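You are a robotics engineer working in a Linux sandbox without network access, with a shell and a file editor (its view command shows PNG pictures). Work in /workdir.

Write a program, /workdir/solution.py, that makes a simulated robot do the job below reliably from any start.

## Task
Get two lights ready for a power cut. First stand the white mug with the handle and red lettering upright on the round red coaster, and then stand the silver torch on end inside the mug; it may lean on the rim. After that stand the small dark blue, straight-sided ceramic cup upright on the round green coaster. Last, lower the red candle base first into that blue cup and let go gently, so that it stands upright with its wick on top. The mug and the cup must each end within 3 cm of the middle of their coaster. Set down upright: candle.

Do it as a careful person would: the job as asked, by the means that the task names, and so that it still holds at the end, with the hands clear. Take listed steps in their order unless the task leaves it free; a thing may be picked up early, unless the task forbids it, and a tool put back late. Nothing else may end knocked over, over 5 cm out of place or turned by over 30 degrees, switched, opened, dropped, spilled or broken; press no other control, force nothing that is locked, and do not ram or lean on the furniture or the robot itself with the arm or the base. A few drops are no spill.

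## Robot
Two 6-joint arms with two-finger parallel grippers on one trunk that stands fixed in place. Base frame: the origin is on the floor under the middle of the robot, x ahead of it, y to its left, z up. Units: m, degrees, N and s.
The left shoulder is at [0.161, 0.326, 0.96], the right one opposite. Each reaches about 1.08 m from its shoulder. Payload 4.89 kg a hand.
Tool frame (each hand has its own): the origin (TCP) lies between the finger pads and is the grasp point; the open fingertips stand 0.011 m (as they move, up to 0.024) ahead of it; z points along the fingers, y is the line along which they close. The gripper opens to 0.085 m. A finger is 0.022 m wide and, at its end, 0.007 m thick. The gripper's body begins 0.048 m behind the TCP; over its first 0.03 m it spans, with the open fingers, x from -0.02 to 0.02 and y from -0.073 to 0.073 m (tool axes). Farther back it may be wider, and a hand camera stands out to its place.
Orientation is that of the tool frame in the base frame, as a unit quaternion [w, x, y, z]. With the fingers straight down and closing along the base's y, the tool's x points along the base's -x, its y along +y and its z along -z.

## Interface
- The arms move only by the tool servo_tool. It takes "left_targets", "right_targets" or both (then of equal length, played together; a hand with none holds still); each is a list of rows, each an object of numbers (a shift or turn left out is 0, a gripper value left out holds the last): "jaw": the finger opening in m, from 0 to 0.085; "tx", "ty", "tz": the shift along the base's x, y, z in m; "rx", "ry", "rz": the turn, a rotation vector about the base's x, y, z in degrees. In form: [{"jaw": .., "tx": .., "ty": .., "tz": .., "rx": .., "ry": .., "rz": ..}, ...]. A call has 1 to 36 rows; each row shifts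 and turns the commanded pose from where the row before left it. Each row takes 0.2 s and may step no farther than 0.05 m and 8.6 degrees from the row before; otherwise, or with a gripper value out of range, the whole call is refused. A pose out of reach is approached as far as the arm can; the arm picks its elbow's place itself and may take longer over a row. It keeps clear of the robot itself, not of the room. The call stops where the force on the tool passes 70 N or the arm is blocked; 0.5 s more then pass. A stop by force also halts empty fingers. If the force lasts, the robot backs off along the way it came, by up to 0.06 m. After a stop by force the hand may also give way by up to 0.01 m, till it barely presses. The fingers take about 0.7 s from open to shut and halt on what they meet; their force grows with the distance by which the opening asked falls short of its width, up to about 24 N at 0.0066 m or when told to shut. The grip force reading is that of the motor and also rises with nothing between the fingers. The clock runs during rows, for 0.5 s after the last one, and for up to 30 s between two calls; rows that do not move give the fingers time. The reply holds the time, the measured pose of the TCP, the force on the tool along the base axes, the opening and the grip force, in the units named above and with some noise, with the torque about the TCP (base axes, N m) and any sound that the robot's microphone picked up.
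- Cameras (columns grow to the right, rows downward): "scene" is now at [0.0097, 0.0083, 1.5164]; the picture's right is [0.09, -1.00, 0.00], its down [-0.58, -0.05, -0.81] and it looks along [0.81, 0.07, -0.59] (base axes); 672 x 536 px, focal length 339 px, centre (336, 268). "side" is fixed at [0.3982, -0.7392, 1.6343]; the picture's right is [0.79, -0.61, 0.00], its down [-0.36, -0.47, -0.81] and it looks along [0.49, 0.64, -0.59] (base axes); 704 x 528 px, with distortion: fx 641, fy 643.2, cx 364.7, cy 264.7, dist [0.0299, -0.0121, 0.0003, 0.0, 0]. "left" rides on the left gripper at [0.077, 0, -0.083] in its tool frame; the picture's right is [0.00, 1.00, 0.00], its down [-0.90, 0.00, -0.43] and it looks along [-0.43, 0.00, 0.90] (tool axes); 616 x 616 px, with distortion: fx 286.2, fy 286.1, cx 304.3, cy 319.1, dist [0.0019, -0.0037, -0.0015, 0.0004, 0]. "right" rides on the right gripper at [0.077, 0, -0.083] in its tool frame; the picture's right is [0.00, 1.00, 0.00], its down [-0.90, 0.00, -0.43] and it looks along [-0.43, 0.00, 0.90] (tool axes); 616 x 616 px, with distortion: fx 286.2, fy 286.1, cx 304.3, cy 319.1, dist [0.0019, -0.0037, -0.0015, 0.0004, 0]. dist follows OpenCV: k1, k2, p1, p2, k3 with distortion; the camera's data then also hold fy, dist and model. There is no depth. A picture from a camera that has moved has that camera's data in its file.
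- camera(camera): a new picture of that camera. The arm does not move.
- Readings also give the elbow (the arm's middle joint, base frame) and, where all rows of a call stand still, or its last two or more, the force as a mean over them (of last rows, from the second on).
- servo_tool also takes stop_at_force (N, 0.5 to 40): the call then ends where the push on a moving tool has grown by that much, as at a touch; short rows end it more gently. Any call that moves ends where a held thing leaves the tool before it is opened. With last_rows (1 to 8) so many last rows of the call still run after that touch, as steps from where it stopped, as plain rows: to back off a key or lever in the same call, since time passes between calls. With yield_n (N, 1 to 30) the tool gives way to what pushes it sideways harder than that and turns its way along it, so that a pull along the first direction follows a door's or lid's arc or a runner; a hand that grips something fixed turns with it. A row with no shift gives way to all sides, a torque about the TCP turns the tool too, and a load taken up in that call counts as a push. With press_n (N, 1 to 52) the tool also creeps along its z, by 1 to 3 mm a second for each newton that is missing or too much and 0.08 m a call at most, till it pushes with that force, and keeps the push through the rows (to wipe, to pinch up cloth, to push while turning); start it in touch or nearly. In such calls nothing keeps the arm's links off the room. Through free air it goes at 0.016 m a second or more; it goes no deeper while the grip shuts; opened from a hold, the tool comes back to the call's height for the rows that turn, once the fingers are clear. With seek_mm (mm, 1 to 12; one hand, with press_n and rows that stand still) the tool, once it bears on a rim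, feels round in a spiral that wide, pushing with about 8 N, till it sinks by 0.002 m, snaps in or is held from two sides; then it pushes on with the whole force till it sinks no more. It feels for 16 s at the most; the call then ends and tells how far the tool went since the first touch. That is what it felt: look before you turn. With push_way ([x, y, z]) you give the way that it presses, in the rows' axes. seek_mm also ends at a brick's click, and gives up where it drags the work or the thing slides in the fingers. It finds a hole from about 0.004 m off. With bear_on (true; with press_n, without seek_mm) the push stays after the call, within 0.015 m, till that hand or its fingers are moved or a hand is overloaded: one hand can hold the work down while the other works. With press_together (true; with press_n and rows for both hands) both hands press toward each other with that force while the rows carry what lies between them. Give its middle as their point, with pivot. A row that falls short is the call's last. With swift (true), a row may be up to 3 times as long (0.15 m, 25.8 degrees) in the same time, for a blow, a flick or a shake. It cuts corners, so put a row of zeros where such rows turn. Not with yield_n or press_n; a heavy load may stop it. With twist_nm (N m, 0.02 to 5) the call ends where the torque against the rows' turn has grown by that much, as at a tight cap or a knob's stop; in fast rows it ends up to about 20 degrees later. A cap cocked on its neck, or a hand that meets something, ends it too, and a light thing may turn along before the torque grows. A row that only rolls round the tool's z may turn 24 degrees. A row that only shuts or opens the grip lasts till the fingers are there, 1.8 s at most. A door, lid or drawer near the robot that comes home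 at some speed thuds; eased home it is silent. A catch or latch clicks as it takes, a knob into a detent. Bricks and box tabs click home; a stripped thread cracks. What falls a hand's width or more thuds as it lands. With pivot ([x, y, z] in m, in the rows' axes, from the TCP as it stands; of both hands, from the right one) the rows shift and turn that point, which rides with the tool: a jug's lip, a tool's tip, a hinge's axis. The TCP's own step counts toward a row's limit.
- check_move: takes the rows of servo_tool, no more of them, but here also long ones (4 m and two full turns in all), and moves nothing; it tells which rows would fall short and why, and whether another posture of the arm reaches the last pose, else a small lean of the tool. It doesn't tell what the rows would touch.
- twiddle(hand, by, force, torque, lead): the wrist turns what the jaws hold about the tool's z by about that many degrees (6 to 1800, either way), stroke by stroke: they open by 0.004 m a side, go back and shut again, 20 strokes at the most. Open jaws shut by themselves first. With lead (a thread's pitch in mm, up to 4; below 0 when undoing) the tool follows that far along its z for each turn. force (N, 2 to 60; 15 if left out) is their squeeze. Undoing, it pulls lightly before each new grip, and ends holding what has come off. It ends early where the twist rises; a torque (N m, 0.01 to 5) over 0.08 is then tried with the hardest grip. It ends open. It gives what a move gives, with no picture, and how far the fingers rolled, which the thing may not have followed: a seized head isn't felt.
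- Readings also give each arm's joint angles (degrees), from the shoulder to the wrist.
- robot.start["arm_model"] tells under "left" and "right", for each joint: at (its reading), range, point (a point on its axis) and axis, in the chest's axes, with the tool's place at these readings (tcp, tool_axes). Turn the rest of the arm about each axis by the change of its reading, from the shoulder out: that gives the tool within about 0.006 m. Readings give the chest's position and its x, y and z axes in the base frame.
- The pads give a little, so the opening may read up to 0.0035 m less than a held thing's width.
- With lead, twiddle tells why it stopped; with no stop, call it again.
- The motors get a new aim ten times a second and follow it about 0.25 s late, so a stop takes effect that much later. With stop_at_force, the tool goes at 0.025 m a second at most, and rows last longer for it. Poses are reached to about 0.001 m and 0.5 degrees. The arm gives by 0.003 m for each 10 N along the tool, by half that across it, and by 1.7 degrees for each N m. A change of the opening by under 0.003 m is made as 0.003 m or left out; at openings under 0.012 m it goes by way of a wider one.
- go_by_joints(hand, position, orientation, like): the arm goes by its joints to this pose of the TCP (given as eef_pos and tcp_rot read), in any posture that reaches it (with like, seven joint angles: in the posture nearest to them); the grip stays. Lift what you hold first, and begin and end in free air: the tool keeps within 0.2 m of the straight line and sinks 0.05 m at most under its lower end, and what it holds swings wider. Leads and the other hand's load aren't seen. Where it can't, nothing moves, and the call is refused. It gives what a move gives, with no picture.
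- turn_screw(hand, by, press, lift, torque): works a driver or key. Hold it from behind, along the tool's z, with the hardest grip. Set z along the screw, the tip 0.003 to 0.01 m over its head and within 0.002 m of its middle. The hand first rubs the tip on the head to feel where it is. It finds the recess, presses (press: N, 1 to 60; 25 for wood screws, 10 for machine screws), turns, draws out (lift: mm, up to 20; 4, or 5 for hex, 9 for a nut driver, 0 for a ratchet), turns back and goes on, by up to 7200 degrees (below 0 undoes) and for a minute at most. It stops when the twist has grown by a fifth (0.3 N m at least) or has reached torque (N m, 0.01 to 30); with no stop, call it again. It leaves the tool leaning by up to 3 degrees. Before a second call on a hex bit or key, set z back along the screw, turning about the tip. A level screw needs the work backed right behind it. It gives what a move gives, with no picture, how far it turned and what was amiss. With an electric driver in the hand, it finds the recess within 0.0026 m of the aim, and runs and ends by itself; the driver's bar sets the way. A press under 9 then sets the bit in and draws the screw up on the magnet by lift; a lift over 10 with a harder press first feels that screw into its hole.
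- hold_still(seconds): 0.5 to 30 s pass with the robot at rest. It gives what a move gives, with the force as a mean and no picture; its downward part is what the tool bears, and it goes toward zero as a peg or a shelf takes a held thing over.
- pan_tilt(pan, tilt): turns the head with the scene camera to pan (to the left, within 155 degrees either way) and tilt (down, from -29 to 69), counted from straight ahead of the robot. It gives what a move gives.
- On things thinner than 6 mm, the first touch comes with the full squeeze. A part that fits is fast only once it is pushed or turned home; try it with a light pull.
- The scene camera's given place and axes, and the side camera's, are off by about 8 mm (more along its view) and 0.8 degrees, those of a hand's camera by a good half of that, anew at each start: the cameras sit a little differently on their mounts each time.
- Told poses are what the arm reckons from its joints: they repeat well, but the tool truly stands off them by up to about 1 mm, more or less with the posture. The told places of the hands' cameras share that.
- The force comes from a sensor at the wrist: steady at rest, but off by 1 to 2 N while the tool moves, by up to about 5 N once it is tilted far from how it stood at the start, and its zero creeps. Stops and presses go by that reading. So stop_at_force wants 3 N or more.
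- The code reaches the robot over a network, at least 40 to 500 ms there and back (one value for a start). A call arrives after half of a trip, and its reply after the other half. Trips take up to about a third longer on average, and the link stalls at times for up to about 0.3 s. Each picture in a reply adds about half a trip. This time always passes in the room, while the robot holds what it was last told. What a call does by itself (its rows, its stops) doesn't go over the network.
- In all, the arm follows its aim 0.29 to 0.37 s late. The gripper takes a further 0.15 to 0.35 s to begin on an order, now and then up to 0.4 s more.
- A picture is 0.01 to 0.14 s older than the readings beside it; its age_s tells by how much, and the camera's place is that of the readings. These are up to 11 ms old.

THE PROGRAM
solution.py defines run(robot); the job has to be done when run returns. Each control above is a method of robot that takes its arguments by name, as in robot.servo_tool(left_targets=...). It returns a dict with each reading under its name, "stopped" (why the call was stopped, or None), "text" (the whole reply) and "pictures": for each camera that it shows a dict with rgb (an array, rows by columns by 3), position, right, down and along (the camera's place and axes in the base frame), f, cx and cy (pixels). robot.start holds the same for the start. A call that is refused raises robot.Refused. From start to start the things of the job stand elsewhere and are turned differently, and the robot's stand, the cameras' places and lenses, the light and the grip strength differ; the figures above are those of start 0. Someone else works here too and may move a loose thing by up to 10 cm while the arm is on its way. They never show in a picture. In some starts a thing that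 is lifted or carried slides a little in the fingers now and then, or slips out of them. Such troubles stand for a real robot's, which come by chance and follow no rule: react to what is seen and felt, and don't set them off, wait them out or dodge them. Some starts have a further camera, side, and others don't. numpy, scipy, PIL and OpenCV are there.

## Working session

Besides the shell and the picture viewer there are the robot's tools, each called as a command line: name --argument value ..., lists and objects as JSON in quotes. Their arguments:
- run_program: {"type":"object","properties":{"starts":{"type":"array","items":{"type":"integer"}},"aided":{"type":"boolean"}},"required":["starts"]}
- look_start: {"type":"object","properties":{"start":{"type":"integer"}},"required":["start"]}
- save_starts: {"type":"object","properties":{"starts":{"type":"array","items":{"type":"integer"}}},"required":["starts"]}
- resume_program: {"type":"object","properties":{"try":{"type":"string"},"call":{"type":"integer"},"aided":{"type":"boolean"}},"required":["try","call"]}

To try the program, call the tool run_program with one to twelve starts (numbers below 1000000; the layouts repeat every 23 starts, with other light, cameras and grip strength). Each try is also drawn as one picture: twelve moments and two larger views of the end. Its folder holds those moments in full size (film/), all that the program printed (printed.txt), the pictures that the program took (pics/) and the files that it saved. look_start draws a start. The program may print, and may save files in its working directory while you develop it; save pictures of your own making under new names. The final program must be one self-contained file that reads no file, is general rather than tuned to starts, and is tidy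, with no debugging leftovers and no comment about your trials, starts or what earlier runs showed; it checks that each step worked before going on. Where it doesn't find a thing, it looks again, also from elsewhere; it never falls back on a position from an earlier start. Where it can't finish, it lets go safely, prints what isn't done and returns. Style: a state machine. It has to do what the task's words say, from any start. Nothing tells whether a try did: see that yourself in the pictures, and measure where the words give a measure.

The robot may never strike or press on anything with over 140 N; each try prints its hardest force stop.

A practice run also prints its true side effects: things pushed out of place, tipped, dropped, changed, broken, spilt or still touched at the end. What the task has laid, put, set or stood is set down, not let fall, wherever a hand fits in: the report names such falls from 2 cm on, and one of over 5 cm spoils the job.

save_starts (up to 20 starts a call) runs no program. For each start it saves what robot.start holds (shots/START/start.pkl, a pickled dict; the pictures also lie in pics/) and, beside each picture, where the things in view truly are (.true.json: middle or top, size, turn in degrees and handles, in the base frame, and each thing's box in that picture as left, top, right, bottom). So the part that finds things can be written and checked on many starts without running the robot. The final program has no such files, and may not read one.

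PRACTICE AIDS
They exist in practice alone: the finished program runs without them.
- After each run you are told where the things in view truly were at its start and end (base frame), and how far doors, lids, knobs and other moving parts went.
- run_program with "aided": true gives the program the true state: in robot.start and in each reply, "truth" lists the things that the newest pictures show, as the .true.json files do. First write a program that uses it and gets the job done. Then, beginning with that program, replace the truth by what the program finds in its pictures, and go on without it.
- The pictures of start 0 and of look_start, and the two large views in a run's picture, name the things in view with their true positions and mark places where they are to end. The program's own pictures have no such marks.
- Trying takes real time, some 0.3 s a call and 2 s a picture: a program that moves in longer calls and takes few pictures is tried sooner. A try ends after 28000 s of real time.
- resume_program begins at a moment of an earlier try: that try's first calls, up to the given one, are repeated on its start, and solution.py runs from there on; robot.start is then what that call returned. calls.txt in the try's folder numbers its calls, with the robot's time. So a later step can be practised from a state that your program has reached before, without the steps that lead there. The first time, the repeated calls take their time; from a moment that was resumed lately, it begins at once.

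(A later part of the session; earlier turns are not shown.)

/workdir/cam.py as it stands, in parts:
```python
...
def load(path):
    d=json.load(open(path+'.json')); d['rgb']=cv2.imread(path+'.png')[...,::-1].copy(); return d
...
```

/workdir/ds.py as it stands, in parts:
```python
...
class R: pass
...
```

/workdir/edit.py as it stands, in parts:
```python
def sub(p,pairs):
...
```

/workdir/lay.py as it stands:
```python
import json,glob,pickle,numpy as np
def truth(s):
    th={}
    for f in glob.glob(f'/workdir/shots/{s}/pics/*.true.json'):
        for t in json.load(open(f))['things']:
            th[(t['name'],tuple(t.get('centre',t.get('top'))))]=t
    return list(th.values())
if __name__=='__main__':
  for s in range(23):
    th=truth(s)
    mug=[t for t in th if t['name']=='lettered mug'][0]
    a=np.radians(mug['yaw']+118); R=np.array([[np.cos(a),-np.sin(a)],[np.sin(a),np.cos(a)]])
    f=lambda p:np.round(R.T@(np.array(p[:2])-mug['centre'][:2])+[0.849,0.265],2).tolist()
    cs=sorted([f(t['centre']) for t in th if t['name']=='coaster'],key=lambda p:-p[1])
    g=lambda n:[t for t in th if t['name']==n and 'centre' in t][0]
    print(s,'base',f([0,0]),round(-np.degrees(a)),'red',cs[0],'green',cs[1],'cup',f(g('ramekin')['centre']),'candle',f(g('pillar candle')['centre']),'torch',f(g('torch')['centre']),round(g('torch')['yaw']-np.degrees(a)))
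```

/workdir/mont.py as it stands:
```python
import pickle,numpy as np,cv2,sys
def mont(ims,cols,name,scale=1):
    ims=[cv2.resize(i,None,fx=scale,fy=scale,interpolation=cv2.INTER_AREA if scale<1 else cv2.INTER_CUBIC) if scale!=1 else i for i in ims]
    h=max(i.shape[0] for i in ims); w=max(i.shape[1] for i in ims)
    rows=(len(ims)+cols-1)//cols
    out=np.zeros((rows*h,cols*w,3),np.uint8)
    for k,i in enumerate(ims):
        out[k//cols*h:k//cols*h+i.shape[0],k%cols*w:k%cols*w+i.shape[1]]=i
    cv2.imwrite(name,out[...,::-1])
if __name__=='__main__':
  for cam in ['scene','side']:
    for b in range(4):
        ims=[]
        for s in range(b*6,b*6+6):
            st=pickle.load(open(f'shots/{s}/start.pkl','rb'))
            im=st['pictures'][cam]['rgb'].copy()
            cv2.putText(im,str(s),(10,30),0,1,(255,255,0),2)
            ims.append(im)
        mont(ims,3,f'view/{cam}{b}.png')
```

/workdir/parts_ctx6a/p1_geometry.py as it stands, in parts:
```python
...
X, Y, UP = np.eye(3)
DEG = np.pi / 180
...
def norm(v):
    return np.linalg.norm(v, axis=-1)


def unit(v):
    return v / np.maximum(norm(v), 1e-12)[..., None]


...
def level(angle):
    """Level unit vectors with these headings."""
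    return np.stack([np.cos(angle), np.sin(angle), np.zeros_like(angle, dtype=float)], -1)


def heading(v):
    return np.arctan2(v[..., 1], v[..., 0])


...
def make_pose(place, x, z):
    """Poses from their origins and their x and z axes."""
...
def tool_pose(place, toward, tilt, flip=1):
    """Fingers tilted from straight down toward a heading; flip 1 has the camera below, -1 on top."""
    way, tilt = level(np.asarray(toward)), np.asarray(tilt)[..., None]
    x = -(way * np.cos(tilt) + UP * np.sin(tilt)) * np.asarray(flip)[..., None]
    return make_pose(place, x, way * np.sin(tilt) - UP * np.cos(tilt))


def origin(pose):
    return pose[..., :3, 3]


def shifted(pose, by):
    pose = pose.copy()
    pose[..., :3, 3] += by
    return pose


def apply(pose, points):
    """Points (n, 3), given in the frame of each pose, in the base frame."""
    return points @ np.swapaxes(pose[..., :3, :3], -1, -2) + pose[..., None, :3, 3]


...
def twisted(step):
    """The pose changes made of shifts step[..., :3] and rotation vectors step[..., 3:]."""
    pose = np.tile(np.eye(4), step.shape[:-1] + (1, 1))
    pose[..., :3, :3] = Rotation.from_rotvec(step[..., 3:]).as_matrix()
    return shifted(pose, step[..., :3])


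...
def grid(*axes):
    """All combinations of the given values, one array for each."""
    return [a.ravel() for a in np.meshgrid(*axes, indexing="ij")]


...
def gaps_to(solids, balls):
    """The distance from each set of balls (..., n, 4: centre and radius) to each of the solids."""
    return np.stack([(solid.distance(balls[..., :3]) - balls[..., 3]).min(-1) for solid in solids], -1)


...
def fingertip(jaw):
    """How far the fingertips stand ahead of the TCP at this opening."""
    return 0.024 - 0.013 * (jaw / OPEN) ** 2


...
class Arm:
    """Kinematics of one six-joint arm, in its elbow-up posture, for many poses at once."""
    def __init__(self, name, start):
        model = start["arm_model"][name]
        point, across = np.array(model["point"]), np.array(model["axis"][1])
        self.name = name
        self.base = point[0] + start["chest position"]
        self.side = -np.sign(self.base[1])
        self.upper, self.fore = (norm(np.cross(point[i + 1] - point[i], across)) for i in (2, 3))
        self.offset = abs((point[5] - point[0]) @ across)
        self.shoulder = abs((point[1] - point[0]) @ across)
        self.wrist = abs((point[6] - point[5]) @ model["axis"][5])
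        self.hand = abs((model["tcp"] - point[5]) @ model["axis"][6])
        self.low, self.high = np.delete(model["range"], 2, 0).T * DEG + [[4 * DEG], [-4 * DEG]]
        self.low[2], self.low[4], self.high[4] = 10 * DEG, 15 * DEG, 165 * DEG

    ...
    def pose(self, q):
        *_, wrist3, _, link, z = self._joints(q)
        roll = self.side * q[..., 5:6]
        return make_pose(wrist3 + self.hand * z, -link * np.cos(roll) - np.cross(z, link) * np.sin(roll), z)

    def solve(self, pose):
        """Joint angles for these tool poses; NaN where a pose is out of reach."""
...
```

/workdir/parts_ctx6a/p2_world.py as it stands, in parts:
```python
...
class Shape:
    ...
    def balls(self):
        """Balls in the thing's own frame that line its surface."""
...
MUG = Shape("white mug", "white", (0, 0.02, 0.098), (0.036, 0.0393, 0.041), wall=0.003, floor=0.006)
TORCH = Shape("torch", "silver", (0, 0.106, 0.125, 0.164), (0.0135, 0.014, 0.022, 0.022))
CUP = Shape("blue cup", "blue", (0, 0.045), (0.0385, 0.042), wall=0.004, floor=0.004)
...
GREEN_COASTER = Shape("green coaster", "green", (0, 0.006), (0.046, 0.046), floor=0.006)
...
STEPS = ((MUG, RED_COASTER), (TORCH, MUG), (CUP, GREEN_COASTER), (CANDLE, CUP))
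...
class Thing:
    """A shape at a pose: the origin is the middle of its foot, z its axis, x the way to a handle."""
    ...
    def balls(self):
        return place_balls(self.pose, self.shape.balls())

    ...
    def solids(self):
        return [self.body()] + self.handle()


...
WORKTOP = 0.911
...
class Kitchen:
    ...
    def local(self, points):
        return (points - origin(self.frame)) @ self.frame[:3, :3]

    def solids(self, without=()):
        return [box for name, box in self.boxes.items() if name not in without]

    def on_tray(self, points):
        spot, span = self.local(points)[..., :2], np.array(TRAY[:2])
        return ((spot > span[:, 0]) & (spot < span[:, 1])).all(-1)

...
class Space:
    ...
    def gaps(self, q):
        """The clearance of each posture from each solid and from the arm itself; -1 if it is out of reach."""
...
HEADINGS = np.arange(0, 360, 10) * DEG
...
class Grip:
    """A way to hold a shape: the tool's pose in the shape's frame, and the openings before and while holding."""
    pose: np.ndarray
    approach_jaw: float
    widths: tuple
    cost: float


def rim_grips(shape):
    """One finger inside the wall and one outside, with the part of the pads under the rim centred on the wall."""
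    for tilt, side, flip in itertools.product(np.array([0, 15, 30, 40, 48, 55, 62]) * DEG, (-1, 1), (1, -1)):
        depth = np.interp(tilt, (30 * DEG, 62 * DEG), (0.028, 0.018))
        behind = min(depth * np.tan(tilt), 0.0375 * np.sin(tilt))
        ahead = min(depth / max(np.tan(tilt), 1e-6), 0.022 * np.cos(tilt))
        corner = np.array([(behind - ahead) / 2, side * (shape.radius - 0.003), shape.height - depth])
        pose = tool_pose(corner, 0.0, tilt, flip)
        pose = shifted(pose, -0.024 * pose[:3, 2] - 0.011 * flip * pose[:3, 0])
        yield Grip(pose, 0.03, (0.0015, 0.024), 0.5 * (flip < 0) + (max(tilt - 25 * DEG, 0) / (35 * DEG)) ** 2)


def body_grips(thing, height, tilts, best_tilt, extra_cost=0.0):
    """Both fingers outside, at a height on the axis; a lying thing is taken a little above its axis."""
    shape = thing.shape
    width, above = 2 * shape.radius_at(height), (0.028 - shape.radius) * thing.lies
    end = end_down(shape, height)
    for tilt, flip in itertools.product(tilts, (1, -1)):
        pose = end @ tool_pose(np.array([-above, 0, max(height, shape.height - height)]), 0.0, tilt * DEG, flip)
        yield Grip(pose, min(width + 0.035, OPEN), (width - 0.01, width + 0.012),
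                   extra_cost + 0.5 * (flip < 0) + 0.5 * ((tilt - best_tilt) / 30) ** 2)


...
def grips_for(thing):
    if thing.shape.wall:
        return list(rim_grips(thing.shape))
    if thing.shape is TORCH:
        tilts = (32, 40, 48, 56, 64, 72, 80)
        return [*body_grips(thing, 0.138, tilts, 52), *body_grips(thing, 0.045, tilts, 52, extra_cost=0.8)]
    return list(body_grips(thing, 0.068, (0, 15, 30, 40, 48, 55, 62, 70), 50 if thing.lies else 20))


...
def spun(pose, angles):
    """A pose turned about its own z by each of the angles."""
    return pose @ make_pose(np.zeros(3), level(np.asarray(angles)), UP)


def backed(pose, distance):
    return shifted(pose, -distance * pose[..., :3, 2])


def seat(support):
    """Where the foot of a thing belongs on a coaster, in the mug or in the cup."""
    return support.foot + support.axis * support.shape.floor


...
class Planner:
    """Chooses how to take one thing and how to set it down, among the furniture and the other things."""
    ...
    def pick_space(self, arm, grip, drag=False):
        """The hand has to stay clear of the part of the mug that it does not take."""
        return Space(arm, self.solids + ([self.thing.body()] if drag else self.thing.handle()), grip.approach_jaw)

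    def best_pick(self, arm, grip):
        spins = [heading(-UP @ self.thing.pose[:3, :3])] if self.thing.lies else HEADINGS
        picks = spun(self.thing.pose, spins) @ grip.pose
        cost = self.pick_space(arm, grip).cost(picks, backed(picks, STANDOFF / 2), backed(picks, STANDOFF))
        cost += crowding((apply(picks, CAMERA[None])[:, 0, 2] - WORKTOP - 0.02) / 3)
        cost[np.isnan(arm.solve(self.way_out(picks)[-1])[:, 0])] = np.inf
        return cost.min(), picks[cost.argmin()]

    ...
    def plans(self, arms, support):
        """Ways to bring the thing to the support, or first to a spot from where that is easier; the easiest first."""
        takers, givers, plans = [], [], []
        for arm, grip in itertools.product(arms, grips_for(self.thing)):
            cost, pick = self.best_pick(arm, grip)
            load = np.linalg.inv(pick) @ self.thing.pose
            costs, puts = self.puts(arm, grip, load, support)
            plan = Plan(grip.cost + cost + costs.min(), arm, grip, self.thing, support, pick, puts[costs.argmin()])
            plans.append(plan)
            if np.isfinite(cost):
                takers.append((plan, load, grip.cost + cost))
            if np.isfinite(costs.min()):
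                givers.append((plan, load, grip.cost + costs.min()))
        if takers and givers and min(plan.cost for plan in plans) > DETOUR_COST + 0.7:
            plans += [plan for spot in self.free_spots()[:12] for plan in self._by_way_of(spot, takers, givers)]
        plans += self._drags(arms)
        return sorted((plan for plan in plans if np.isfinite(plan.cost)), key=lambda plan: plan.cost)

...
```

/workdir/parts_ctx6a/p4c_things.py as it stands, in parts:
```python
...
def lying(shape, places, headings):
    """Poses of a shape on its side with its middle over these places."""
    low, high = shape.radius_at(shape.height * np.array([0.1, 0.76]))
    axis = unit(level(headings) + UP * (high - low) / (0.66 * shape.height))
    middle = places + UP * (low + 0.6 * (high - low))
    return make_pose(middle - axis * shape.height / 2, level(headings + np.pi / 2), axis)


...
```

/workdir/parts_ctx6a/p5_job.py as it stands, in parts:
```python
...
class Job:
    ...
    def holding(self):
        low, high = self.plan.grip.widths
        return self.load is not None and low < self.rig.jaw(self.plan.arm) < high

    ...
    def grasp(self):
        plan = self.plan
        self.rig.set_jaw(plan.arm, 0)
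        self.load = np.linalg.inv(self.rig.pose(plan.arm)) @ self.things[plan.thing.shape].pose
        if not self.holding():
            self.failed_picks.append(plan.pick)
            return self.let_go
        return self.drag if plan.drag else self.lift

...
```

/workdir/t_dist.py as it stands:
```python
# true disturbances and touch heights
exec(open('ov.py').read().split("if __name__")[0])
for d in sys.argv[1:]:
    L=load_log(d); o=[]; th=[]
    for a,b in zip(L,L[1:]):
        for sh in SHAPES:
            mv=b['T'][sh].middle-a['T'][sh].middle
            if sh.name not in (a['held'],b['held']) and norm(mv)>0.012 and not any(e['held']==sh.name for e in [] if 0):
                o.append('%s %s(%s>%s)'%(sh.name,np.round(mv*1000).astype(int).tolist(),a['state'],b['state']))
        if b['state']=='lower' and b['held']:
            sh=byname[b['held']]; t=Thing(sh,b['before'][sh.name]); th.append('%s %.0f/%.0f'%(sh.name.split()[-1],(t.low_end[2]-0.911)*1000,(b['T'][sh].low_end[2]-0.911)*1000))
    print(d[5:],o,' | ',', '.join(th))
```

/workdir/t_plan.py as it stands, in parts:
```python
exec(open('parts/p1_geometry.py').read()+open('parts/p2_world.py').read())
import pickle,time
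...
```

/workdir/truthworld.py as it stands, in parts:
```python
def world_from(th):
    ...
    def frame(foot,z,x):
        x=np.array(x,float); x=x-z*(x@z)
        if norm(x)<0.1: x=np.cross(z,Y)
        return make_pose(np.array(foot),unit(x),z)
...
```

```bash
cd /workdir && cat > t_103.py <<'EOF'
exec(open('ds.py').read())
s=103%23
st=pickle.load(open(f'shots/{s}/start.pkl','rb')); k,T=world_from(shot_truth(s)); arms=[Arm(h,st) for h in ('left','right')]
print(origin(k.frame), [ (a.name,a.base) for a in arms])
for sh,su in STEPS[:2]: T[sh]=Thing(sh,make_pose(seat(T[su]),-X,UP))
T[CUP]=Thing(CUP,make_pose(np.array([1.073,-0.007,0.911]),X,UP))
print(k.local(T[CUP].foot))
pl=Planner(k,T,CUP); ps=pl.plans(arms,T[GREEN_COASTER]); print(len(ps))
for p in ps[:8]: print(p.arm.name,round(p.cost,2),np.arccos(-p.pick[2,2])/DEG,heading(p.pick[:3,2])/DEG,origin(p.pick))
names=list(k.boxes)+['o%d'%i for i in range(20)]
for arm in arms:
  for g in grips_for(T[CUP]):
    picks=spun(T[CUP].pose,HEADINGS)@g.pose
    sp=pl.pick_space(arm,g); q=arm.solve(np.array([picks,backed(picks,0.05),backed(picks,.1)])); ok=~np.isnan(q).any((0,-1))
    if ok.any():
        G=sp.gaps(q[:,ok]).min(0); i=G.min(-1).argmax()
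        print(arm.name,'%.0f'%(np.arccos(-g.pose[2,2])/DEG),ok.sum(),'%.3f'%G[i].min(),names[G[i].argmin()], pl.best_pick(arm,g)[0])
import json
for f in glob.glob('shots/*/pics/*.true.json'):
    for t in json.load(open(f)) if isinstance(json.load(open(f)),list) else json.load(open(f))['things']:
        if 'strainer' in t['name'] or 'beaker' in t['name']: print(f,t); 
    if 'shots/11' in f: pass
EOF
python3 t_103.py 2>&1 | cut -c1-260 | head -70
```

```text
[0.57 0.8  0.91] [('left', array([0.06, 0.42, 0.96])), ('right', array([ 0.06, -0.42,  0.96]))]
[ 0.51 -0.81  0.  ]
0
right 62 1 -0.053 tap inf
right 62 1 -0.053 tap inf
```

```bash
cd /workdir && cat > t_mc3.py <<'EOF'
# plan feasibility after a thing is moved by 3-10 cm
exec(open('ds.py').read())
from multiprocessing import Pool
def jiggle(k,T,shape,rng):
    th=T[shape]
    for _ in range(200):
        d=level(np.array(rng.uniform(0,2*np.pi)))*rng.uniform(0.03,0.1)
        P=th.pose.copy(); c=th.middle; R=twisted(np.array([0,0,0,0,0,rng.uniform(-.3,.3)]))
        P=shifted(R@shifted(P,-c),c+d); n=Thing(shape,P)
        b=n.balls(); loc=k.local(b[:,:3])
        if shape is MUG and not k.on_tray(n.foot+0.03*np.array([X,-X,Y,-Y])).all(): continue
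        if loc[:,0].min()<0.0 or loc[:,1].min()<-0.88: continue
        if gaps_to(k.solids(('worktop','drip tray'))+[s for sh,t in T.items() if sh is not shape for s in t.solids()],b).min()>0.005: return n
    return th
N=int(sys.argv[1]); WHICH=sys.argv[2] if len(sys.argv)>2 else 'mtcr'
def setup(s,shape):
    st=pickle.load(open(f'shots/{s}/start.pkl','rb')); k,T=world_from(shot_truth(s)); arms=[Arm(h,st) for h in ('left','right')]
    t=T[TORCH]; T[TORCH]=Thing(TORCH,lying(TORCH,t.middle*(1,1,0)+UP*WORKTOP,heading(t.axis)))
    for sh,su in STEPS:
        if sh is shape: break
        T[sh]=Thing(sh,make_pose(seat(T[su]),unit(k.frame[:3,:3]@(-1,-0.7,0)),UP))
    return k,T,arms
def one(s):
    out=[]
    for key,(shape,sup) in zip('mtcr',STEPS):
        if key not in WHICH: continue
        k,T,arms=setup(s,shape); rng=np.random.default_rng(s*7+ord(key))
        for i in range(N):
            T2=dict(T); T2[shape]=jiggle(k,T,shape,rng); ps=Planner(k,T2,shape).plans(arms,T[sup])
            out.append((s,key,T2[shape].pose,ps[0].cost if ps else np.inf,k.local(T2[shape].middle)[:2],min(norm((T2[shape].middle-a.base)[:2]) for a in arms), bool(ps and ps[0].drag)))
    return out
if __name__=='__main__':
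    with Pool(2) as p: R=sum(p.map(one,range(23),1),[])
    pickle.dump(R,open('mc3.pkl','wb'))
    for key in WHICH:
        r=[x for x in R if x[1]==key]; c=np.array([x[3] for x in r])
        print(key,len(r),'none',np.isinf(c).sum(),'cost>3',((c>3)&np.isfinite(c)).sum(),'drag',sum(x[6] for x in r))
        print('   ',[(x[0],x[4].round(2).tolist(),round(x[5],2)) for x in r if np.isinf(x[3])])
EOF
time python3 t_mc3.py 12 | sed 's/np.float64//g'; python3 t_dist.py runs/011_* runs/012_* | cut -d'|' -f1 | grep -v '\[\] *$'
```

```text
m 276 none 3 cost>3 0 drag 46
    [(14, [0.27, -0.21], (0.83)), (18, [0.27, -0.22], (0.91)), (18, [0.27, -0.21], (0.9))]
t 276 none 2 cost>3 2 drag 0
    [(5, [0.11, -0.71], (0.76)), (12, [0.16, -0.68], (0.68))]
c 276 none 15 cost>3 2 drag 0
    [(4, [0.48, -0.8], (1.11)), (4, [0.48, -0.8], (1.1)), (5, [0.49, -0.81], (1.11)), (5, [0.48, -0.79], (1.1)), (5, [0.47, -0.78], (1.1)), (5, [0.5, -0.79], (1.13)), (5, [0.52, -0.8], (1.14)), (5, [0.48, -0.8], (1.1)), (11, [0.53, -0.84], (1.11)), (11, [0.5, -0.82], (1.08)), (11, [0.53, -0.83], (1.1)), (11, [0.5, -0.81], (1.09)), (11, [0.53, -0.83], (1.11)), (18, [0.5, -0.8], (1.11)), (21, [0.54, -0.82], (1.1))]
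r 276 none 0 cost>3 0 drag 0
    []
011_start44 ['torch [-40, 76, 0](close_in>close_in)']  
011_start51 ['torch [58, 63, 0](close_in>close_in)']  
012_start53 ['blue cup [65, 9, 0](close_in>close_in)']  
012_start55 ['torch [20, 49, 0](close_in>close_in)']  
real	9m20.009s
user	18m15.897s
sys	0m0.579s
```

```bash
cd /workdir && cat > t_far.py <<'EOF'
import sys; sys.argv=['x','1']
exec(open('t_mc3.py').read().split("if __name__")[0])
R=[x for x in pickle.load(open('mc3.pkl','rb')) if x[1]=='c' and np.isinf(x[3])]
R.append((11,'c',make_pose(np.array([1.073,-0.007,0.911]),X,UP),0,0,0))
for s,key,pose,*_ in R:
    k,T,arms=setup(s,CUP); T[CUP]=Thing(CUP,pose); pl=Planner(k,T,CUP); names=list(k.boxes)+['o%d'%i for i in range(20)]
    line='%2d %s'%(s,k.local(origin(pose))[:2])
    for arm in arms:
        need=[]; why=''
        for back in np.arange(0,0.06,0.004):
            best=None
            for g in grips_for(T[CUP]):
                picks=spun(pose,np.arange(0,360,2)*DEG)@g.pose
                picks=shifted(picks,-back*unit(picks[:,:3,2]*(1,1,0)))
                q=arm.solve(np.array([picks,backed(picks,0.05),backed(picks,.1),shifted(picks,0.03*UP)])); ok=~np.isnan(q).any((0,-1))
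                if ok.any():
                    G=pl.pick_space(arm,g).gaps(q[:,ok]).min(0); i=G.min(-1).argmax()
                    if best is None or G[i].min()>best[0]: best=(G[i].min(),names[G[i].argmin()],np.arccos(-g.pose[2,2])/DEG)
            if best and not why: why='reach at %.0f (%.0f %s)'%(back*1000,best[0]*1000,best[1])
            if best and best[0]>0.004: why+=' clear at %.0f t%.0f'%(back*1000,best[2]); break
        line+=' | %s %s'%(arm.name[0],why)
    print(line,flush=True)
print(arms[0].upper,arms[0].fore,arms[0].offset,arms[0].wrist,arms[0].hand)
EOF
time python3 t_far.py; python3 - <<'EOF'
import json,glob
seen=set()
for f in sorted(glob.glob('/workdir/shots/*/pics/*.true.json')):
    d=json.load(open(f)); d=d if isinstance(d,list) else d.get('things')
    for t in d:
        if ('strainer' in t['name'] or 'tap' in t['name'] or 'sponge' in t['name']) and t['name'] not in seen: seen.add(t['name']); print(f,t)
EOF
```

```text
 4 [ 0.48 -0.8 ] | l reach at 48 (9 worktop) clear at 48 t62 | r reach at 16 (1 worktop) clear at 24 t55
 4 [ 0.48 -0.8 ] | l reach at 44 (10 worktop) clear at 44 t62 | r reach at 8 (1 worktop) clear at 16 t55
 5 [ 0.49 -0.81] | l  | r reach at 16 (10 worktop) clear at 16 t62
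 5 [ 0.48 -0.79] | l  | r reach at 8 (11 worktop) clear at 8 t62
 5 [ 0.47 -0.78] | l  | r reach at 4 (11 worktop) clear at 4 t62
 5 [ 0.5  -0.79] | l  | r reach at 36 (11 worktop) clear at 36 t62
 5 [ 0.52 -0.8 ] | l  | r reach at 52 (10 worktop) clear at 52 t62
 5 [ 0.48 -0.8 ] | l  | r reach at 4 (3 o4) clear at 8 t62
11 [ 0.53 -0.84] | l reach at 44 (-38 o1) | r reach at 16 (-44 tap) clear at 28 t62
11 [ 0.5  -0.82] | l reach at 4 (-41 o1) clear at 48 t62 | r reach at 0 (1 worktop) clear at 4 t62
11 [ 0.53 -0.83] | l reach at 36 (-41 o1) | r reach at 12 (-45 tap) clear at 24 t62
11 [ 0.5  -0.81] | l reach at 4 (-39 o1) clear at 48 t48 | r reach at 0 (1 worktop) clear at 4 t62
11 [ 0.53 -0.83] | l reach at 36 (-38 o1) | r reach at 16 (-39 tap) clear at 28 t62
18 [ 0.5 -0.8] | l  | r reach at 16 (5 o3) clear at 16 t62
21 [ 0.54 -0.82] | l  | r reach at 8 (8 worktop) clear at 8 t62
11 [ 0.51 -0.81] | l reach at 8 (-41 o1) clear at 52 t48 | r reach at 4 (-16 tap) clear at 12 t62
0.42496887558493235 0.39206827552556817 0.13398752 0.09999984000000002 0.24205568
real	0m16.937s
user	0m16.910s
sys	0m0.113s
```

```bash
cd /workdir && python3 - <<'EOF'
import pickle,glob,numpy as np
exec(open('ds.py').read())
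seen={}
for d in sorted(glob.glob('runs/01[12]_start*')):
    L=pickle.load(open(d+'/log.pkl','rb')); k,_=world_from(L['start']['truth'])
    for e in L['log']:
        for t in e['truth']:
            if 'centre' in t and 'size' in t:
                p=k.local(np.array(t['centre'])); key=(t['name'],tuple(np.round(p*20).astype(int)))
                if t['name'] in ('torch','lettered mug','ramekin','coaster','pillar candle'): continue
                if t['name'] not in [x[0] for x in seen] : seen[key]=1; print(t['name'],np.round(p,3).tolist(),t['size'],t.get('foot_top_z'))
EOF
cat edit.py; cat build.sh; cat hook_drop.py; cat dev_log.py
```

```text
def sub(p,pairs):
    s=open(p).read()
    for a,b in pairs:
        if isinstance(a,tuple):
            i=s.index(a[0]); j=s.index(a[1],i) if a[1] else len(s); s=s[:i]+b+s[j:]
        else:
            assert s.count(a)==1,(p,a,s.count(a)); s=s.replace(a,b)
    open(p,'w').write(s)
#!/bin/bash
# usage: build.sh truth|dev|final
cd /workdir
case $1 in
 truth) cat parts/p1*.py parts/p2*.py parts/p3*.py truthworld.py dev_truth.py parts/p5*.py dev_log.py;;
 dev) cat parts/p[1-5]*.py dev_log.py;;
 hook) cat parts/p[1-5]*.py dev_log.py $2;;
 final) cat parts/p[1-5]*.py;;
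esac > solution.py
python -c "import ast;ast.parse(open('solution.py').read())"; wc -l solution.py

# ---- dev only: the program itself lets each thing fall once, to test the recovery
_DROPPED=set(); _carry=Job.carry
def _carry2(self):
    sh=self.plan.thing.shape; rng=np.random.default_rng(int(self.rig.robot.start['pictures']['scene']['rgb'].sum())+len(_DROPPED))
    if sh in _DROPPED or not self.holding(): return _carry(self)
    _DROPPED.add(sh); arm=self.plan.arm; move=self.rig.move; n=[0]; share=rng.uniform(0.1,0.8); tilt=rng.choice([0,0,25])*DEG
    def move2(a,goal,pace,guard=None):
        self.rig.move=move; mid=between(self.rig.pose(a),goal,share); move(a,mid,pace,guard)
        if tilt: move(a,shifted(mid,0.02*UP)@twisted(np.r_[0,0,0,0,-tilt,0]),CLOSE,guard=8)
        _say('HOOK drop',sh.name,'low end',_r(self.carried().low_end),'lean %.0f'%(self.carried().lean/DEG))
        pose=self.rig.pose(a); self.rig.servo(a,[{'jaw':self.plan.grip.approach_jaw}]); self.rig.servo(a,[{'jaw':0.0}]); _say('HOOK gap',self.rig.jaw(a)); return False
    self.rig.move=move2
    try: return _carry(self)
    finally: self.rig.move=move
Job.carry=_carry2

# ---- dev only: logging
import time as _time, pickle as _pk, traceback as _tb
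_LOG=[]; _TXT=[]; _JOB=[None]; _STATE=['']
def _say(*a): _TXT.append(' '.join(str(x) for x in a))
def _r(v,n=3): return np.round(np.array(v,float),n).tolist()
_KEEP=('lettered mug','torch','ramekin','pillar candle','coaster','white mug')
class _Robot:
    def __init__(s,r): s.r=r; s.start=r.start; s.Refused=r.Refused; s.n=0; s.count={}
    def camera(s,camera):
        s.n+=1; out=s.r.camera(camera=camera); j=_JOB[0]; s.count[camera]=s.count.get(camera,0)+1
        _LOG.append(dict(call=s.n,cam=camera,index=s.count[camera],state=_STATE[0],readings={k:v for k,v in j.rig.readings.items() if k not in('pictures','truth','text')},
            truth=[t for t in out.get('truth',[]) if t['name'] in _KEEP],before={sh.name:t.pose for sh,t in j.things.items()},
            held=None if j.load is None else j.plan.thing.shape.name,kitchen=None if j.eyes.kitchen is None else j.eyes.kitchen.frame,
            camera={k:v for k,v in out['pictures'][camera].items() if k!='rgb'}))
        return out
    def __getattr__(s,name):
        def call(**kw):
            s.n+=1; out=getattr(s.r,name)(**kw); h='left' if 'left_targets' in kw else 'right'
            if name=='servo_tool':
                rows=kw[h+'_targets']
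                _say('   #%d t%.0f'%(s.n,out['time_s']),h[0],len(rows),'jaw' if 'jaw' in rows[0] else 'g%s'%kw.get('stop_at_force',''),_r(out[h+'_eef_pos'],4),'F',out[h+'_wrist_force'],'gap',out[h+'_finger_gap'],(out['stopped'] or '')[:80],out.get('sound','') or '')
            else: _say('   #%d'%s.n,name,kw)
            return out
        return call
def _wrap(name):
    f=getattr(Job,name)
    def g(self):
        _STATE[0]=name; _say(name.upper())
        try: out=f(self)
        except Exception: _say(_tb.format_exc()); raise
        if name=='approach' and self.plan: p=self.plan; _say('   plan',p.thing.shape.name,p.arm.name,'->',p.support.shape.name,'cost %.2f tilt %.0f/%.0f head %.0f/%.0f'%(p.cost,np.arccos(-p.pick[2,2])/DEG,np.arccos(-p.put[2,2])/DEG,heading(p.pick[:3,2])/DEG,heading(p.put[:3,2])/DEG))
        return out
    setattr(Job,name,g)
for _n in 'survey choose search approach close_in grasp lift drag carry lower let_go retreat inspect give_up'.split():
    if hasattr(Job,_n): _wrap(_n)
_look=Eyes.look; _fit=fit; _NOTES={}; _follow=Eyes.follow; _fh=Eyes.follow_held; _find=Eyes.find; _FITS=[]
def fit(view,thing,*a):
    s=_fit(view,thing,*a); _FITS.append(s); return s
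def _look2(self,arm,watched=None,held=None,wide=False):
    old=dict(self.things); before=dict(doubts={sh.name:d for sh,d in self.doubts.items()},unsure=[s.name for s in self.unsure],lost={s.name:t.pose for s,t in self.lost.items()},released={s.name:t.pose for s,t in self.released.items()})
    t0=_time.process_time(); del _FITS[:]; _look(self,arm,watched,held,wide); e=_LOG[-1]; notes=[]
    for sh in SHAPES:
        F=[f for f in _FITS if f.thing.shape is sh]
        if F and sh in self.things:
            f=min(F,key=lambda f:norm(f.thing.middle-self.things[sh].middle)+0.05*norm(f.thing.axis-self.things[sh].axis)-0.002*f.clear); notes.append((sh.name,round(float(f.clear),2),round(float(f.in_sight),2)))
    e.update(before,wide=wide,watched=watched and watched.name,mount=self.mounts[arm][1],kitchen2=self.kitchen.frame,notes=notes,cpu=_time.process_time()-t0,unsure2=[s.name for s in self.unsure]); e['after']={sh.name:t.pose for sh,t in self.things.items()}; o=[]
    for sh in SHAPES:
        a,b=old.get(sh),self.things.get(sh)
        if a is not None and b is None: o.append(sh.name+' LOST')
        elif a is None and b is not None: o.append('%s FOUND'%sh.name+(' lean %.0f'%(b.lean/DEG) if b.lean>0.1 else ''))
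        elif a is not None and (norm(a.middle-b.middle)>0.003 or a.axis@b.axis<np.cos(3*DEG)): o.append('%s%s moved %s turned %.0f'%(sh.name,'(held)'*(sh is held),_r((b.middle-a.middle)*1000,0),np.arccos(min(1,a.axis@b.axis))/DEG))
        if sh in self.unsure: o.append(sh.name+' UNSURE')
    _say('   #%d look %s%d'%(e['call'],arm.name,e['index']),'; '.join(o),'|',' '.join('%s %.2f/%.2f'%(n.split()[0][:3]+n.split()[-1][:1],c,v) for n,c,v in notes))
Eyes.look=_look2
def run(robot):
    _JOB[0]=job=Job(_Robot(robot))
    try: job.run()
    except Exception: _say(_tb.format_exc()); print(_tb.format_exc()[-600:])
    open('log.txt','w').write('\n'.join(_TXT)+'\n')
    _pk.dump(dict(log=_LOG,start={k:v for k,v in robot.start.items()}),open('log.pkl','wb'))
```

```bash
cd /workdir && python3 - <<'EOF'
import pickle,glob,numpy as np,json
exec(open('ds.py').read())
seen={}
for s in range(40):
    k,_=world_from(shot_truth(s))
    for t in shot_truth(s):
        if 'centre' in t:
            p=k.local(np.array(t['centre']))
            if t['name'] in ('torch','lettered mug','ramekin','coaster','pillar candle'): continue
            if t['name'] not in seen: seen[t['name']]=1; print(t['name'],np.round(p,3).tolist(),t.get('size'),t.get('foot_top_z'))
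EOF
python3 - <<'EOF'
import cv2
a=cv2.imread('/workdir/runs/014_start103/pics/114_left.png'); import glob
fs=sorted(glob.glob('/workdir/runs/014_start103/pics/*_right.png'))
import numpy as np
cv2.imwrite('/workdir/view/a.png',np.hstack([cv2.imread(f)[::-1,::-1] for f in (fs[-2],fs[-1])])); print(fs[-2:])
EOF
```

```text
fridge door [-0.022, 0.326, 0.463] None None
cocoa sachet [0.116, -0.448, 0.002] [0.075, 0.105, 0.004] [0.91, 0.914]
steam knob [0.278, -0.255, 0.24] None None
coffee machine rinse key [0.29, -0.225, 0.297] None None
coffee strength dial [0.278, -0.17, 0.26] None None
coffee machine power key [0.29, -0.112, 0.297] None None
coffee machine espresso key [0.29, -0.112, 0.268] None None
coffee machine [0.358, -0.195, 0.167] [0.293, 0.37, 0.335] [0.91, 1.245]
dregs box [0.381, -0.254, 0.085] [0.074, 0.08, 0.11] [0.94, 1.05]
coffee machine long coffee key [0.29, -0.112, 0.239] None None
cordial bottle [0.061, 0.312, 0.104] [0.06, 0.06, 0.22] [0.904, 1.124]
white wine bottle [0.057, 0.412, 0.129] [0.068, 0.068, 0.27] [0.904, 1.174]
['/workdir/runs/014_start103/pics/122_right.png', '/workdir/runs/014_start103/pics/125_right.png']
```

View /workdir/view/a.png

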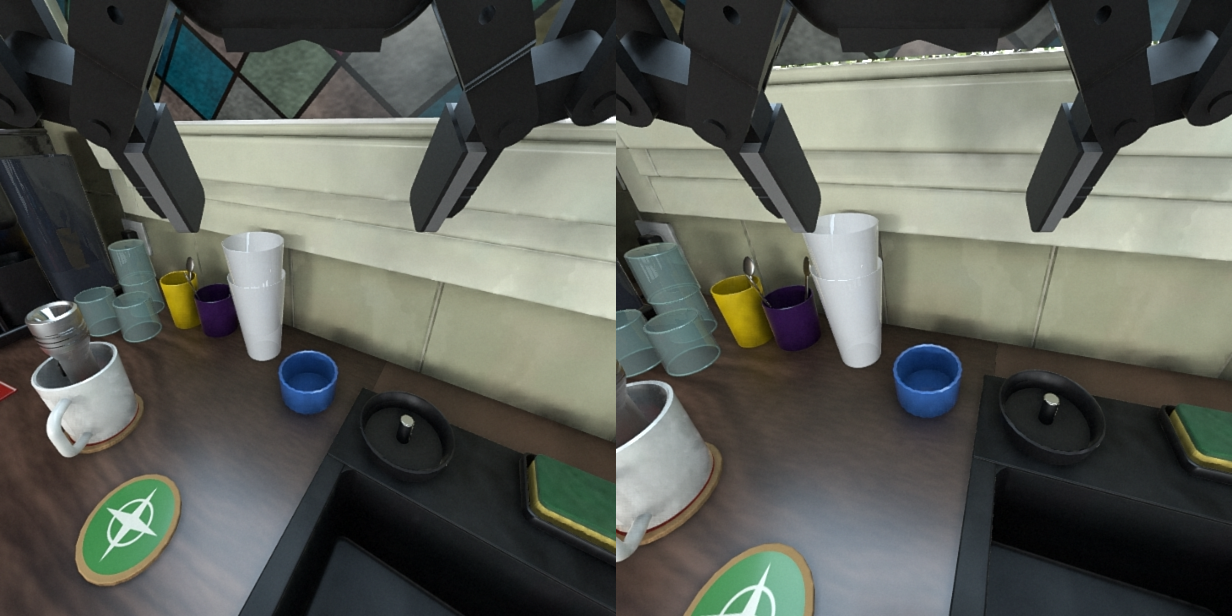

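```bash
cd /workdir && python3 - <<'EOF'
exec(open('edit.py').read())
sub('parts/p2_world.py',[
('''    "tap": ''','''    "strainer and sponge": ((0.44, 0.55), (-1.2, -0.897), (0, 0.04)),
    "tap": '''),
('''    """A way to hold a shape: the tool's pose in the shape's frame, and the openings before and while holding."""
    pose: np.ndarray
    approach_jaw: float
    widths: tuple
    cost: float
''','''    """A way to hold a shape: the tool's pose in the shape's frame, and the openings before and while holding."""
    pose: np.ndarray
    approach_jaw: float
    widths: tuple
    cost: float
    draws: tuple = (0, 0, 0)  # how far the shutting fingers move the thing, in the tool frame

    def load(self, tool, thing):
        """The thing's pose in the tool frame once the fingers have shut on it."""
        return shifted(np.linalg.inv(tool) @ thing.pose, self.draws)
'''),
(('def rim_grips(shape):','def body_grips('),'''def rim_pose(shape, tilt, side, flip, depth):
    """One finger inside the wall and one outside, with the part of the pads under the rim centred on the wall."""
    behind = min(depth * np.tan(tilt), 0.0375 * np.sin(tilt))
    ahead = min(depth / max(np.tan(tilt), 1e-6), 0.022 * np.cos(tilt))
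    corner = np.array([(behind - ahead) / 2, side * (shape.radius - 0.003), shape.height - depth])
    pose = tool_pose(corner, 0.0, tilt, flip)
    return shifted(pose, -0.024 * pose[:3, 2] - 0.011 * flip * pose[:3, 0])


def rim_grips(shape):
    for tilt, side, flip in itertools.product(np.array([0, 15, 30, 40, 48, 55, 62]) * DEG, (-1, 1), (1, -1)):
        pose = rim_pose(shape, tilt, side, flip, np.interp(tilt, (30 * DEG, 62 * DEG), (0.028, 0.018)))
        yield Grip(pose, 0.03, (0.0015, 0.024), 0.5 * (flip < 0) + (max(tilt - 25 * DEG, 0) / (35 * DEG)) ** 2)


def short_grips(shape):
    """Pinches on the near part of the rim, for the very edge of reach. As they shut they swing the thing nearer."""
    for tilt, side, flip, (short, inward, depth) in itertools.product(
            np.array([56, 62]) * DEG, (-1, 1), (1, -1), ((0.011, 0.006, 0.015), (0.019, 0.011, 0.012))):
        pose, by = rim_pose(shape, tilt, side, flip, depth), np.array([-short, -side * inward, 0])
        yield Grip(shifted(pose, by), 0.03 + 1.5 * inward, (0.0015, 0.024), 1.5 + 70 * short, by @ pose[:3, :3])


'''),
('''        return list(rim_grips(thing.shape))
''','''        return list(rim_grips(thing.shape)) + list(short_grips(thing.shape)) * (thing.shape is CUP and not thing.lies)
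'''),
('load = np.linalg.inv(pick) @ self.thing.pose','load = grip.load(pick, self.thing)'),
])
sub('parts/p5_job.py',[
('self.load = np.linalg.inv(self.rig.pose(plan.arm)) @ self.things[plan.thing.shape].pose','self.load = plan.grip.load(self.rig.pose(plan.arm), self.things[plan.thing.shape])'),
])
EOF
cat > t_far2.py <<'EOF'
import sys; sys.argv=['x','1']
exec(open('t_mc3.py').read().split("if __name__")[0])
# clearance of the pads from the cup wall at the pick
for g in list(rim_grips(CUP))[-4:-2]+list(short_grips(CUP))[::1]:
    if g.pose[2,0]>0 or g.pose[1,3]>0: continue
    tip=fingertip(g.approach_jaw); out=[]
    x,y,z=grid(np.linspace(-.011,.011,12),np.linspace(0,0.007,4),np.linspace(tip-0.0375,tip,30))
    for s in (-1,1):
        p=apply(g.pose,np.c_[x,s*(g.approach_jaw/2+y),z]); r=norm(p[:,:2]); d=np.hypot(np.maximum(np.abs(r-0.040)-0.002,0),np.maximum(p[:,2]-0.045,0)); out.append(d.min()*1000)
    print('%.0f'%(np.arccos(-g.pose[2,2])/DEG),origin(g.pose)*1000,g.approach_jaw,np.round(out,1))
R=[x for x in pickle.load(open('mc3.pkl','rb')) if x[1]=='c' and np.isinf(x[3])]
R.append((11,'c',make_pose(np.array([1.073,-0.007,0.911]),X,UP),0,0,0))
for s,key,pose,*_ in R:
    k,T,arms=setup(s,CUP); T[CUP]=Thing(CUP,pose); t0=time.time(); ps=Planner(k,T,CUP).plans(arms,T[GREEN_COASTER])
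    print(s,k.local(origin(pose))[:2],[(p.arm.name,round(p.cost,1),round(norm(np.array(p.grip.draws))*1000),p.support.shape.name) for p in ps[:2]],'%.1fs'%(time.time()-t0))
EOF
python3 t_far2.py | sed 's/np.float64//g'
```

```text
62 [ -4.26 -39.    47.98] 0.03 [12.   4.9]
56 [-18.69 -33.    52.54] 0.039 [10.5  4.6]
56 [-27.9  -28.    55.54] 0.0465 [10.3  3.2]
62 [-16.91 -33.    50.98] 0.039 [10.5  3. ]
62 [-26.93 -28.    53.98] 0.0465 [10.  2.]
4 [ 0.48 -0.8 ] [] 1.7s
4 [ 0.48 -0.8 ] [('right', (4.1), 22, 'green coaster'), ('right', (5.2), 22, 'free spot')] 13.0s
5 [ 0.49 -0.81] [('right', (5.0), 22, 'green coaster'), ('right', (5.9), 22, 'free spot')] 9.1s
5 [ 0.48 -0.79] [('right', (3.9), 22, 'green coaster'), ('right', (4.0), 13, 'green coaster')] 5.6s
5 [ 0.47 -0.78] [('right', (3.6), 13, 'green coaster'), ('right', (3.8), 13, 'green coaster')] 5.7s
5 [ 0.5  -0.79] [] 0.7s
5 [ 0.52 -0.8 ] [] 0.7s
5 [ 0.48 -0.8 ] [('right', (3.8), 13, 'green coaster'), ('right', (3.9), 22, 'green coaster')] 5.7s
11 [ 0.53 -0.84] [] 0.9s
11 [ 0.5  -0.82] [('right', (3.7), 13, 'green coaster'), ('right', (3.8), 22, 'green coaster')] 9.6s
11 [ 0.53 -0.83] [] 0.9s
11 [ 0.5  -0.81] [('right', (3.8), 22, 'green coaster'), ('right', (3.8), 13, 'green coaster')] 9.6s
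11 [ 0.53 -0.83] [] 1.0s
18 [ 0.5 -0.8] [('right', (4.3), 22, 'green coaster'), ('right', (4.4), 22, 'green coaster')] 7.1s
21 [ 0.54 -0.82] [('right', (3.9), 13, 'green coaster'), ('right', (4.1), 22, 'green coaster')] 8.7s
11 [ 0.51 -0.81] [('right', (3.9), 22, 'green coaster'), ('right', (4.6), 22, 'green coaster')] 12.2s
```

```bash
cd /workdir && cat > t_far3.py <<'EOF'
exec(open('ds.py').read())
def clear(pose,jaw):
    tip=fingertip(jaw); out=[]
    x,y,z=grid(np.linspace(-.011,.011,12),np.linspace(0,0.007,4),np.linspace(tip-0.0375,tip,30))
    for s in (-1,1):
        p=apply(pose,np.c_[x,s*(jaw/2+y),z]); r=norm(p[:,:2]); d=np.hypot(np.maximum(np.abs(r-0.040)-0.002,0),np.maximum(p[:,2]-0.045,0)); out.append(d.min()*1000)
    return np.round(out,1)
for tilt in (56,62):
  for short,depth in ((0.011,0.015),(0.019,0.012),(0.019,0.014),(0.024,0.012)):
    for inward,jaw in ((0.009,0.04),(0.012,0.045),(0.015,0.05),(0.018,0.055)):
        p=shifted(rim_pose(CUP,tilt*DEG,-1,1,depth),np.array([-short,inward,0])); print(tilt,short,depth,inward,jaw,'tcp x %.1f'%(p[0,3]*1000),clear(p,jaw))
EOF
python3 t_far3.py
```

```text
56 0.011 0.015 0.009 0.04 tcp x -18.7 [8.  5.3]
56 0.011 0.015 0.012 0.045 tcp x -18.7 [7.5 5.9]
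56 0.011 0.015 0.015 0.05 tcp x -18.7 [7.  5.6]
56 0.011 0.015 0.018 0.055 tcp x -18.7 [6.5 4.6]
56 0.019 0.012 0.009 0.04 tcp x -27.9 [8.8 2.6]
56 0.019 0.012 0.012 0.045 tcp x -27.9 [8.5 3.3]
56 0.019 0.012 0.015 0.05 tcp x -27.9 [8.3 2.9]
56 0.019 0.012 0.018 0.055 tcp x -27.9 [8. 2.]
56 0.019 0.014 0.009 0.04 tcp x -27.1 [8.5 1.5]
56 0.019 0.014 0.012 0.045 tcp x -27.1 [8.2 2. ]
56 0.019 0.014 0.015 0.05 tcp x -27.1 [7.9 1.7]
56 0.019 0.014 0.018 0.055 tcp x -27.1 [7.6 0.8]
56 0.024 0.012 0.009 0.04 tcp x -32.9 [9.9 0.1]
56 0.024 0.012 0.012 0.045 tcp x -32.9 [9.7 0.6]
56 0.024 0.012 0.015 0.05 tcp x -32.9 [9.5 0.3]
56 0.024 0.012 0.018 0.055 tcp x -32.9 [9.4 0. ]
62 0.011 0.015 0.009 0.04 tcp x -16.9 [8.  3.6]
62 0.011 0.015 0.012 0.045 tcp x -16.9 [7.5 4.1]
62 0.011 0.015 0.015 0.05 tcp x -16.9 [7.  3.8]
62 0.011 0.015 0.018 0.055 tcp x -16.9 [6.5 3. ]
62 0.019 0.012 0.009 0.04 tcp x -26.9 [8.6 1.5]
62 0.019 0.012 0.012 0.045 tcp x -26.9 [8.2 2. ]
62 0.019 0.012 0.015 0.05 tcp x -26.9 [7.9 1.7]
62 0.019 0.012 0.018 0.055 tcp x -26.9 [7.6 1. ]
62 0.019 0.014 0.009 0.04 tcp x -25.6 [8.3 0.6]
62 0.019 0.014 0.012 0.045 tcp x -25.6 [7.9 1.1]
62 0.019 0.014 0.015 0.05 tcp x -25.6 [7.5 0.8]
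62 0.019 0.014 0.018 0.055 tcp x -25.6 [7.2 0.1]
62 0.024 0.012 0.009 0.04 tcp x -31.9 [9.5 0. ]
62 0.024 0.012 0.012 0.045 tcp x -31.9 [9.3 0. ]
62 0.024 0.012 0.015 0.05 tcp x -31.9 [9.1 0. ]
62 0.024 0.012 0.018 0.055 tcp x -31.9 [8.9 0. ]
```

```bash
cd /workdir && python3 - <<'EOF'
exec(open('edit.py').read())
sub('parts/p2_world.py',[
(('    for tilt, side, flip, (short, inward, depth)','def body_grips('),'''    for tilt, side, flip, short in itertools.product(np.array([56, 62]) * DEG, (-1, 1), (1, -1), (0.011, 0.019)):
        pose, by = rim_pose(shape, tilt, side, flip, 0.0205 - short / 2), np.array([-short, -side * 0.011, 0])
        yield Grip(shifted(pose, by), 0.043, (0.0015, 0.024), 1.5 + 70 * short, by @ pose[:3, :3])


'''),
])
EOF
cat > hook_resume.py <<'EOF'

# ---- dev only: a resumed run lacks the arm model
_AM=__AM__
_run0=run
def run(robot):
    print(sorted(robot.start))
    if 'arm_model' not in robot.start: robot.start['arm_model']=_AM
    _run0(robot)
EOF
python3 - <<'EOF'
import pickle,json,numpy as np
st=pickle.load(open('/workdir/shots/11/start.pkl','rb'))
s=open('/workdir/hook_resume.py').read().replace('__AM__',json.dumps(st['arm_model'],default=lambda a:np.array(a).tolist()))
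open('/workdir/hook_resume.py','w').write(s)
EOF
./build.sh hook hook_resume.py; python3 t_far2.py | sed 's/np.float64//g' | tail -3
```

```text
1769 solution.py
18 [ 0.5 -0.8] [('right', (4.2), 22, 'green coaster'), ('right', (4.4), 22, 'green coaster')] 4.6s
21 [ 0.54 -0.82] [('right', (4.0), 22, 'green coaster'), ('right', (4.0), 22, 'green coaster')] 5.0s
11 [ 0.51 -0.81] [('right', (3.8), 22, 'green coaster'), ('right', (4.5), 22, 'green coaster')] 9.4s
```

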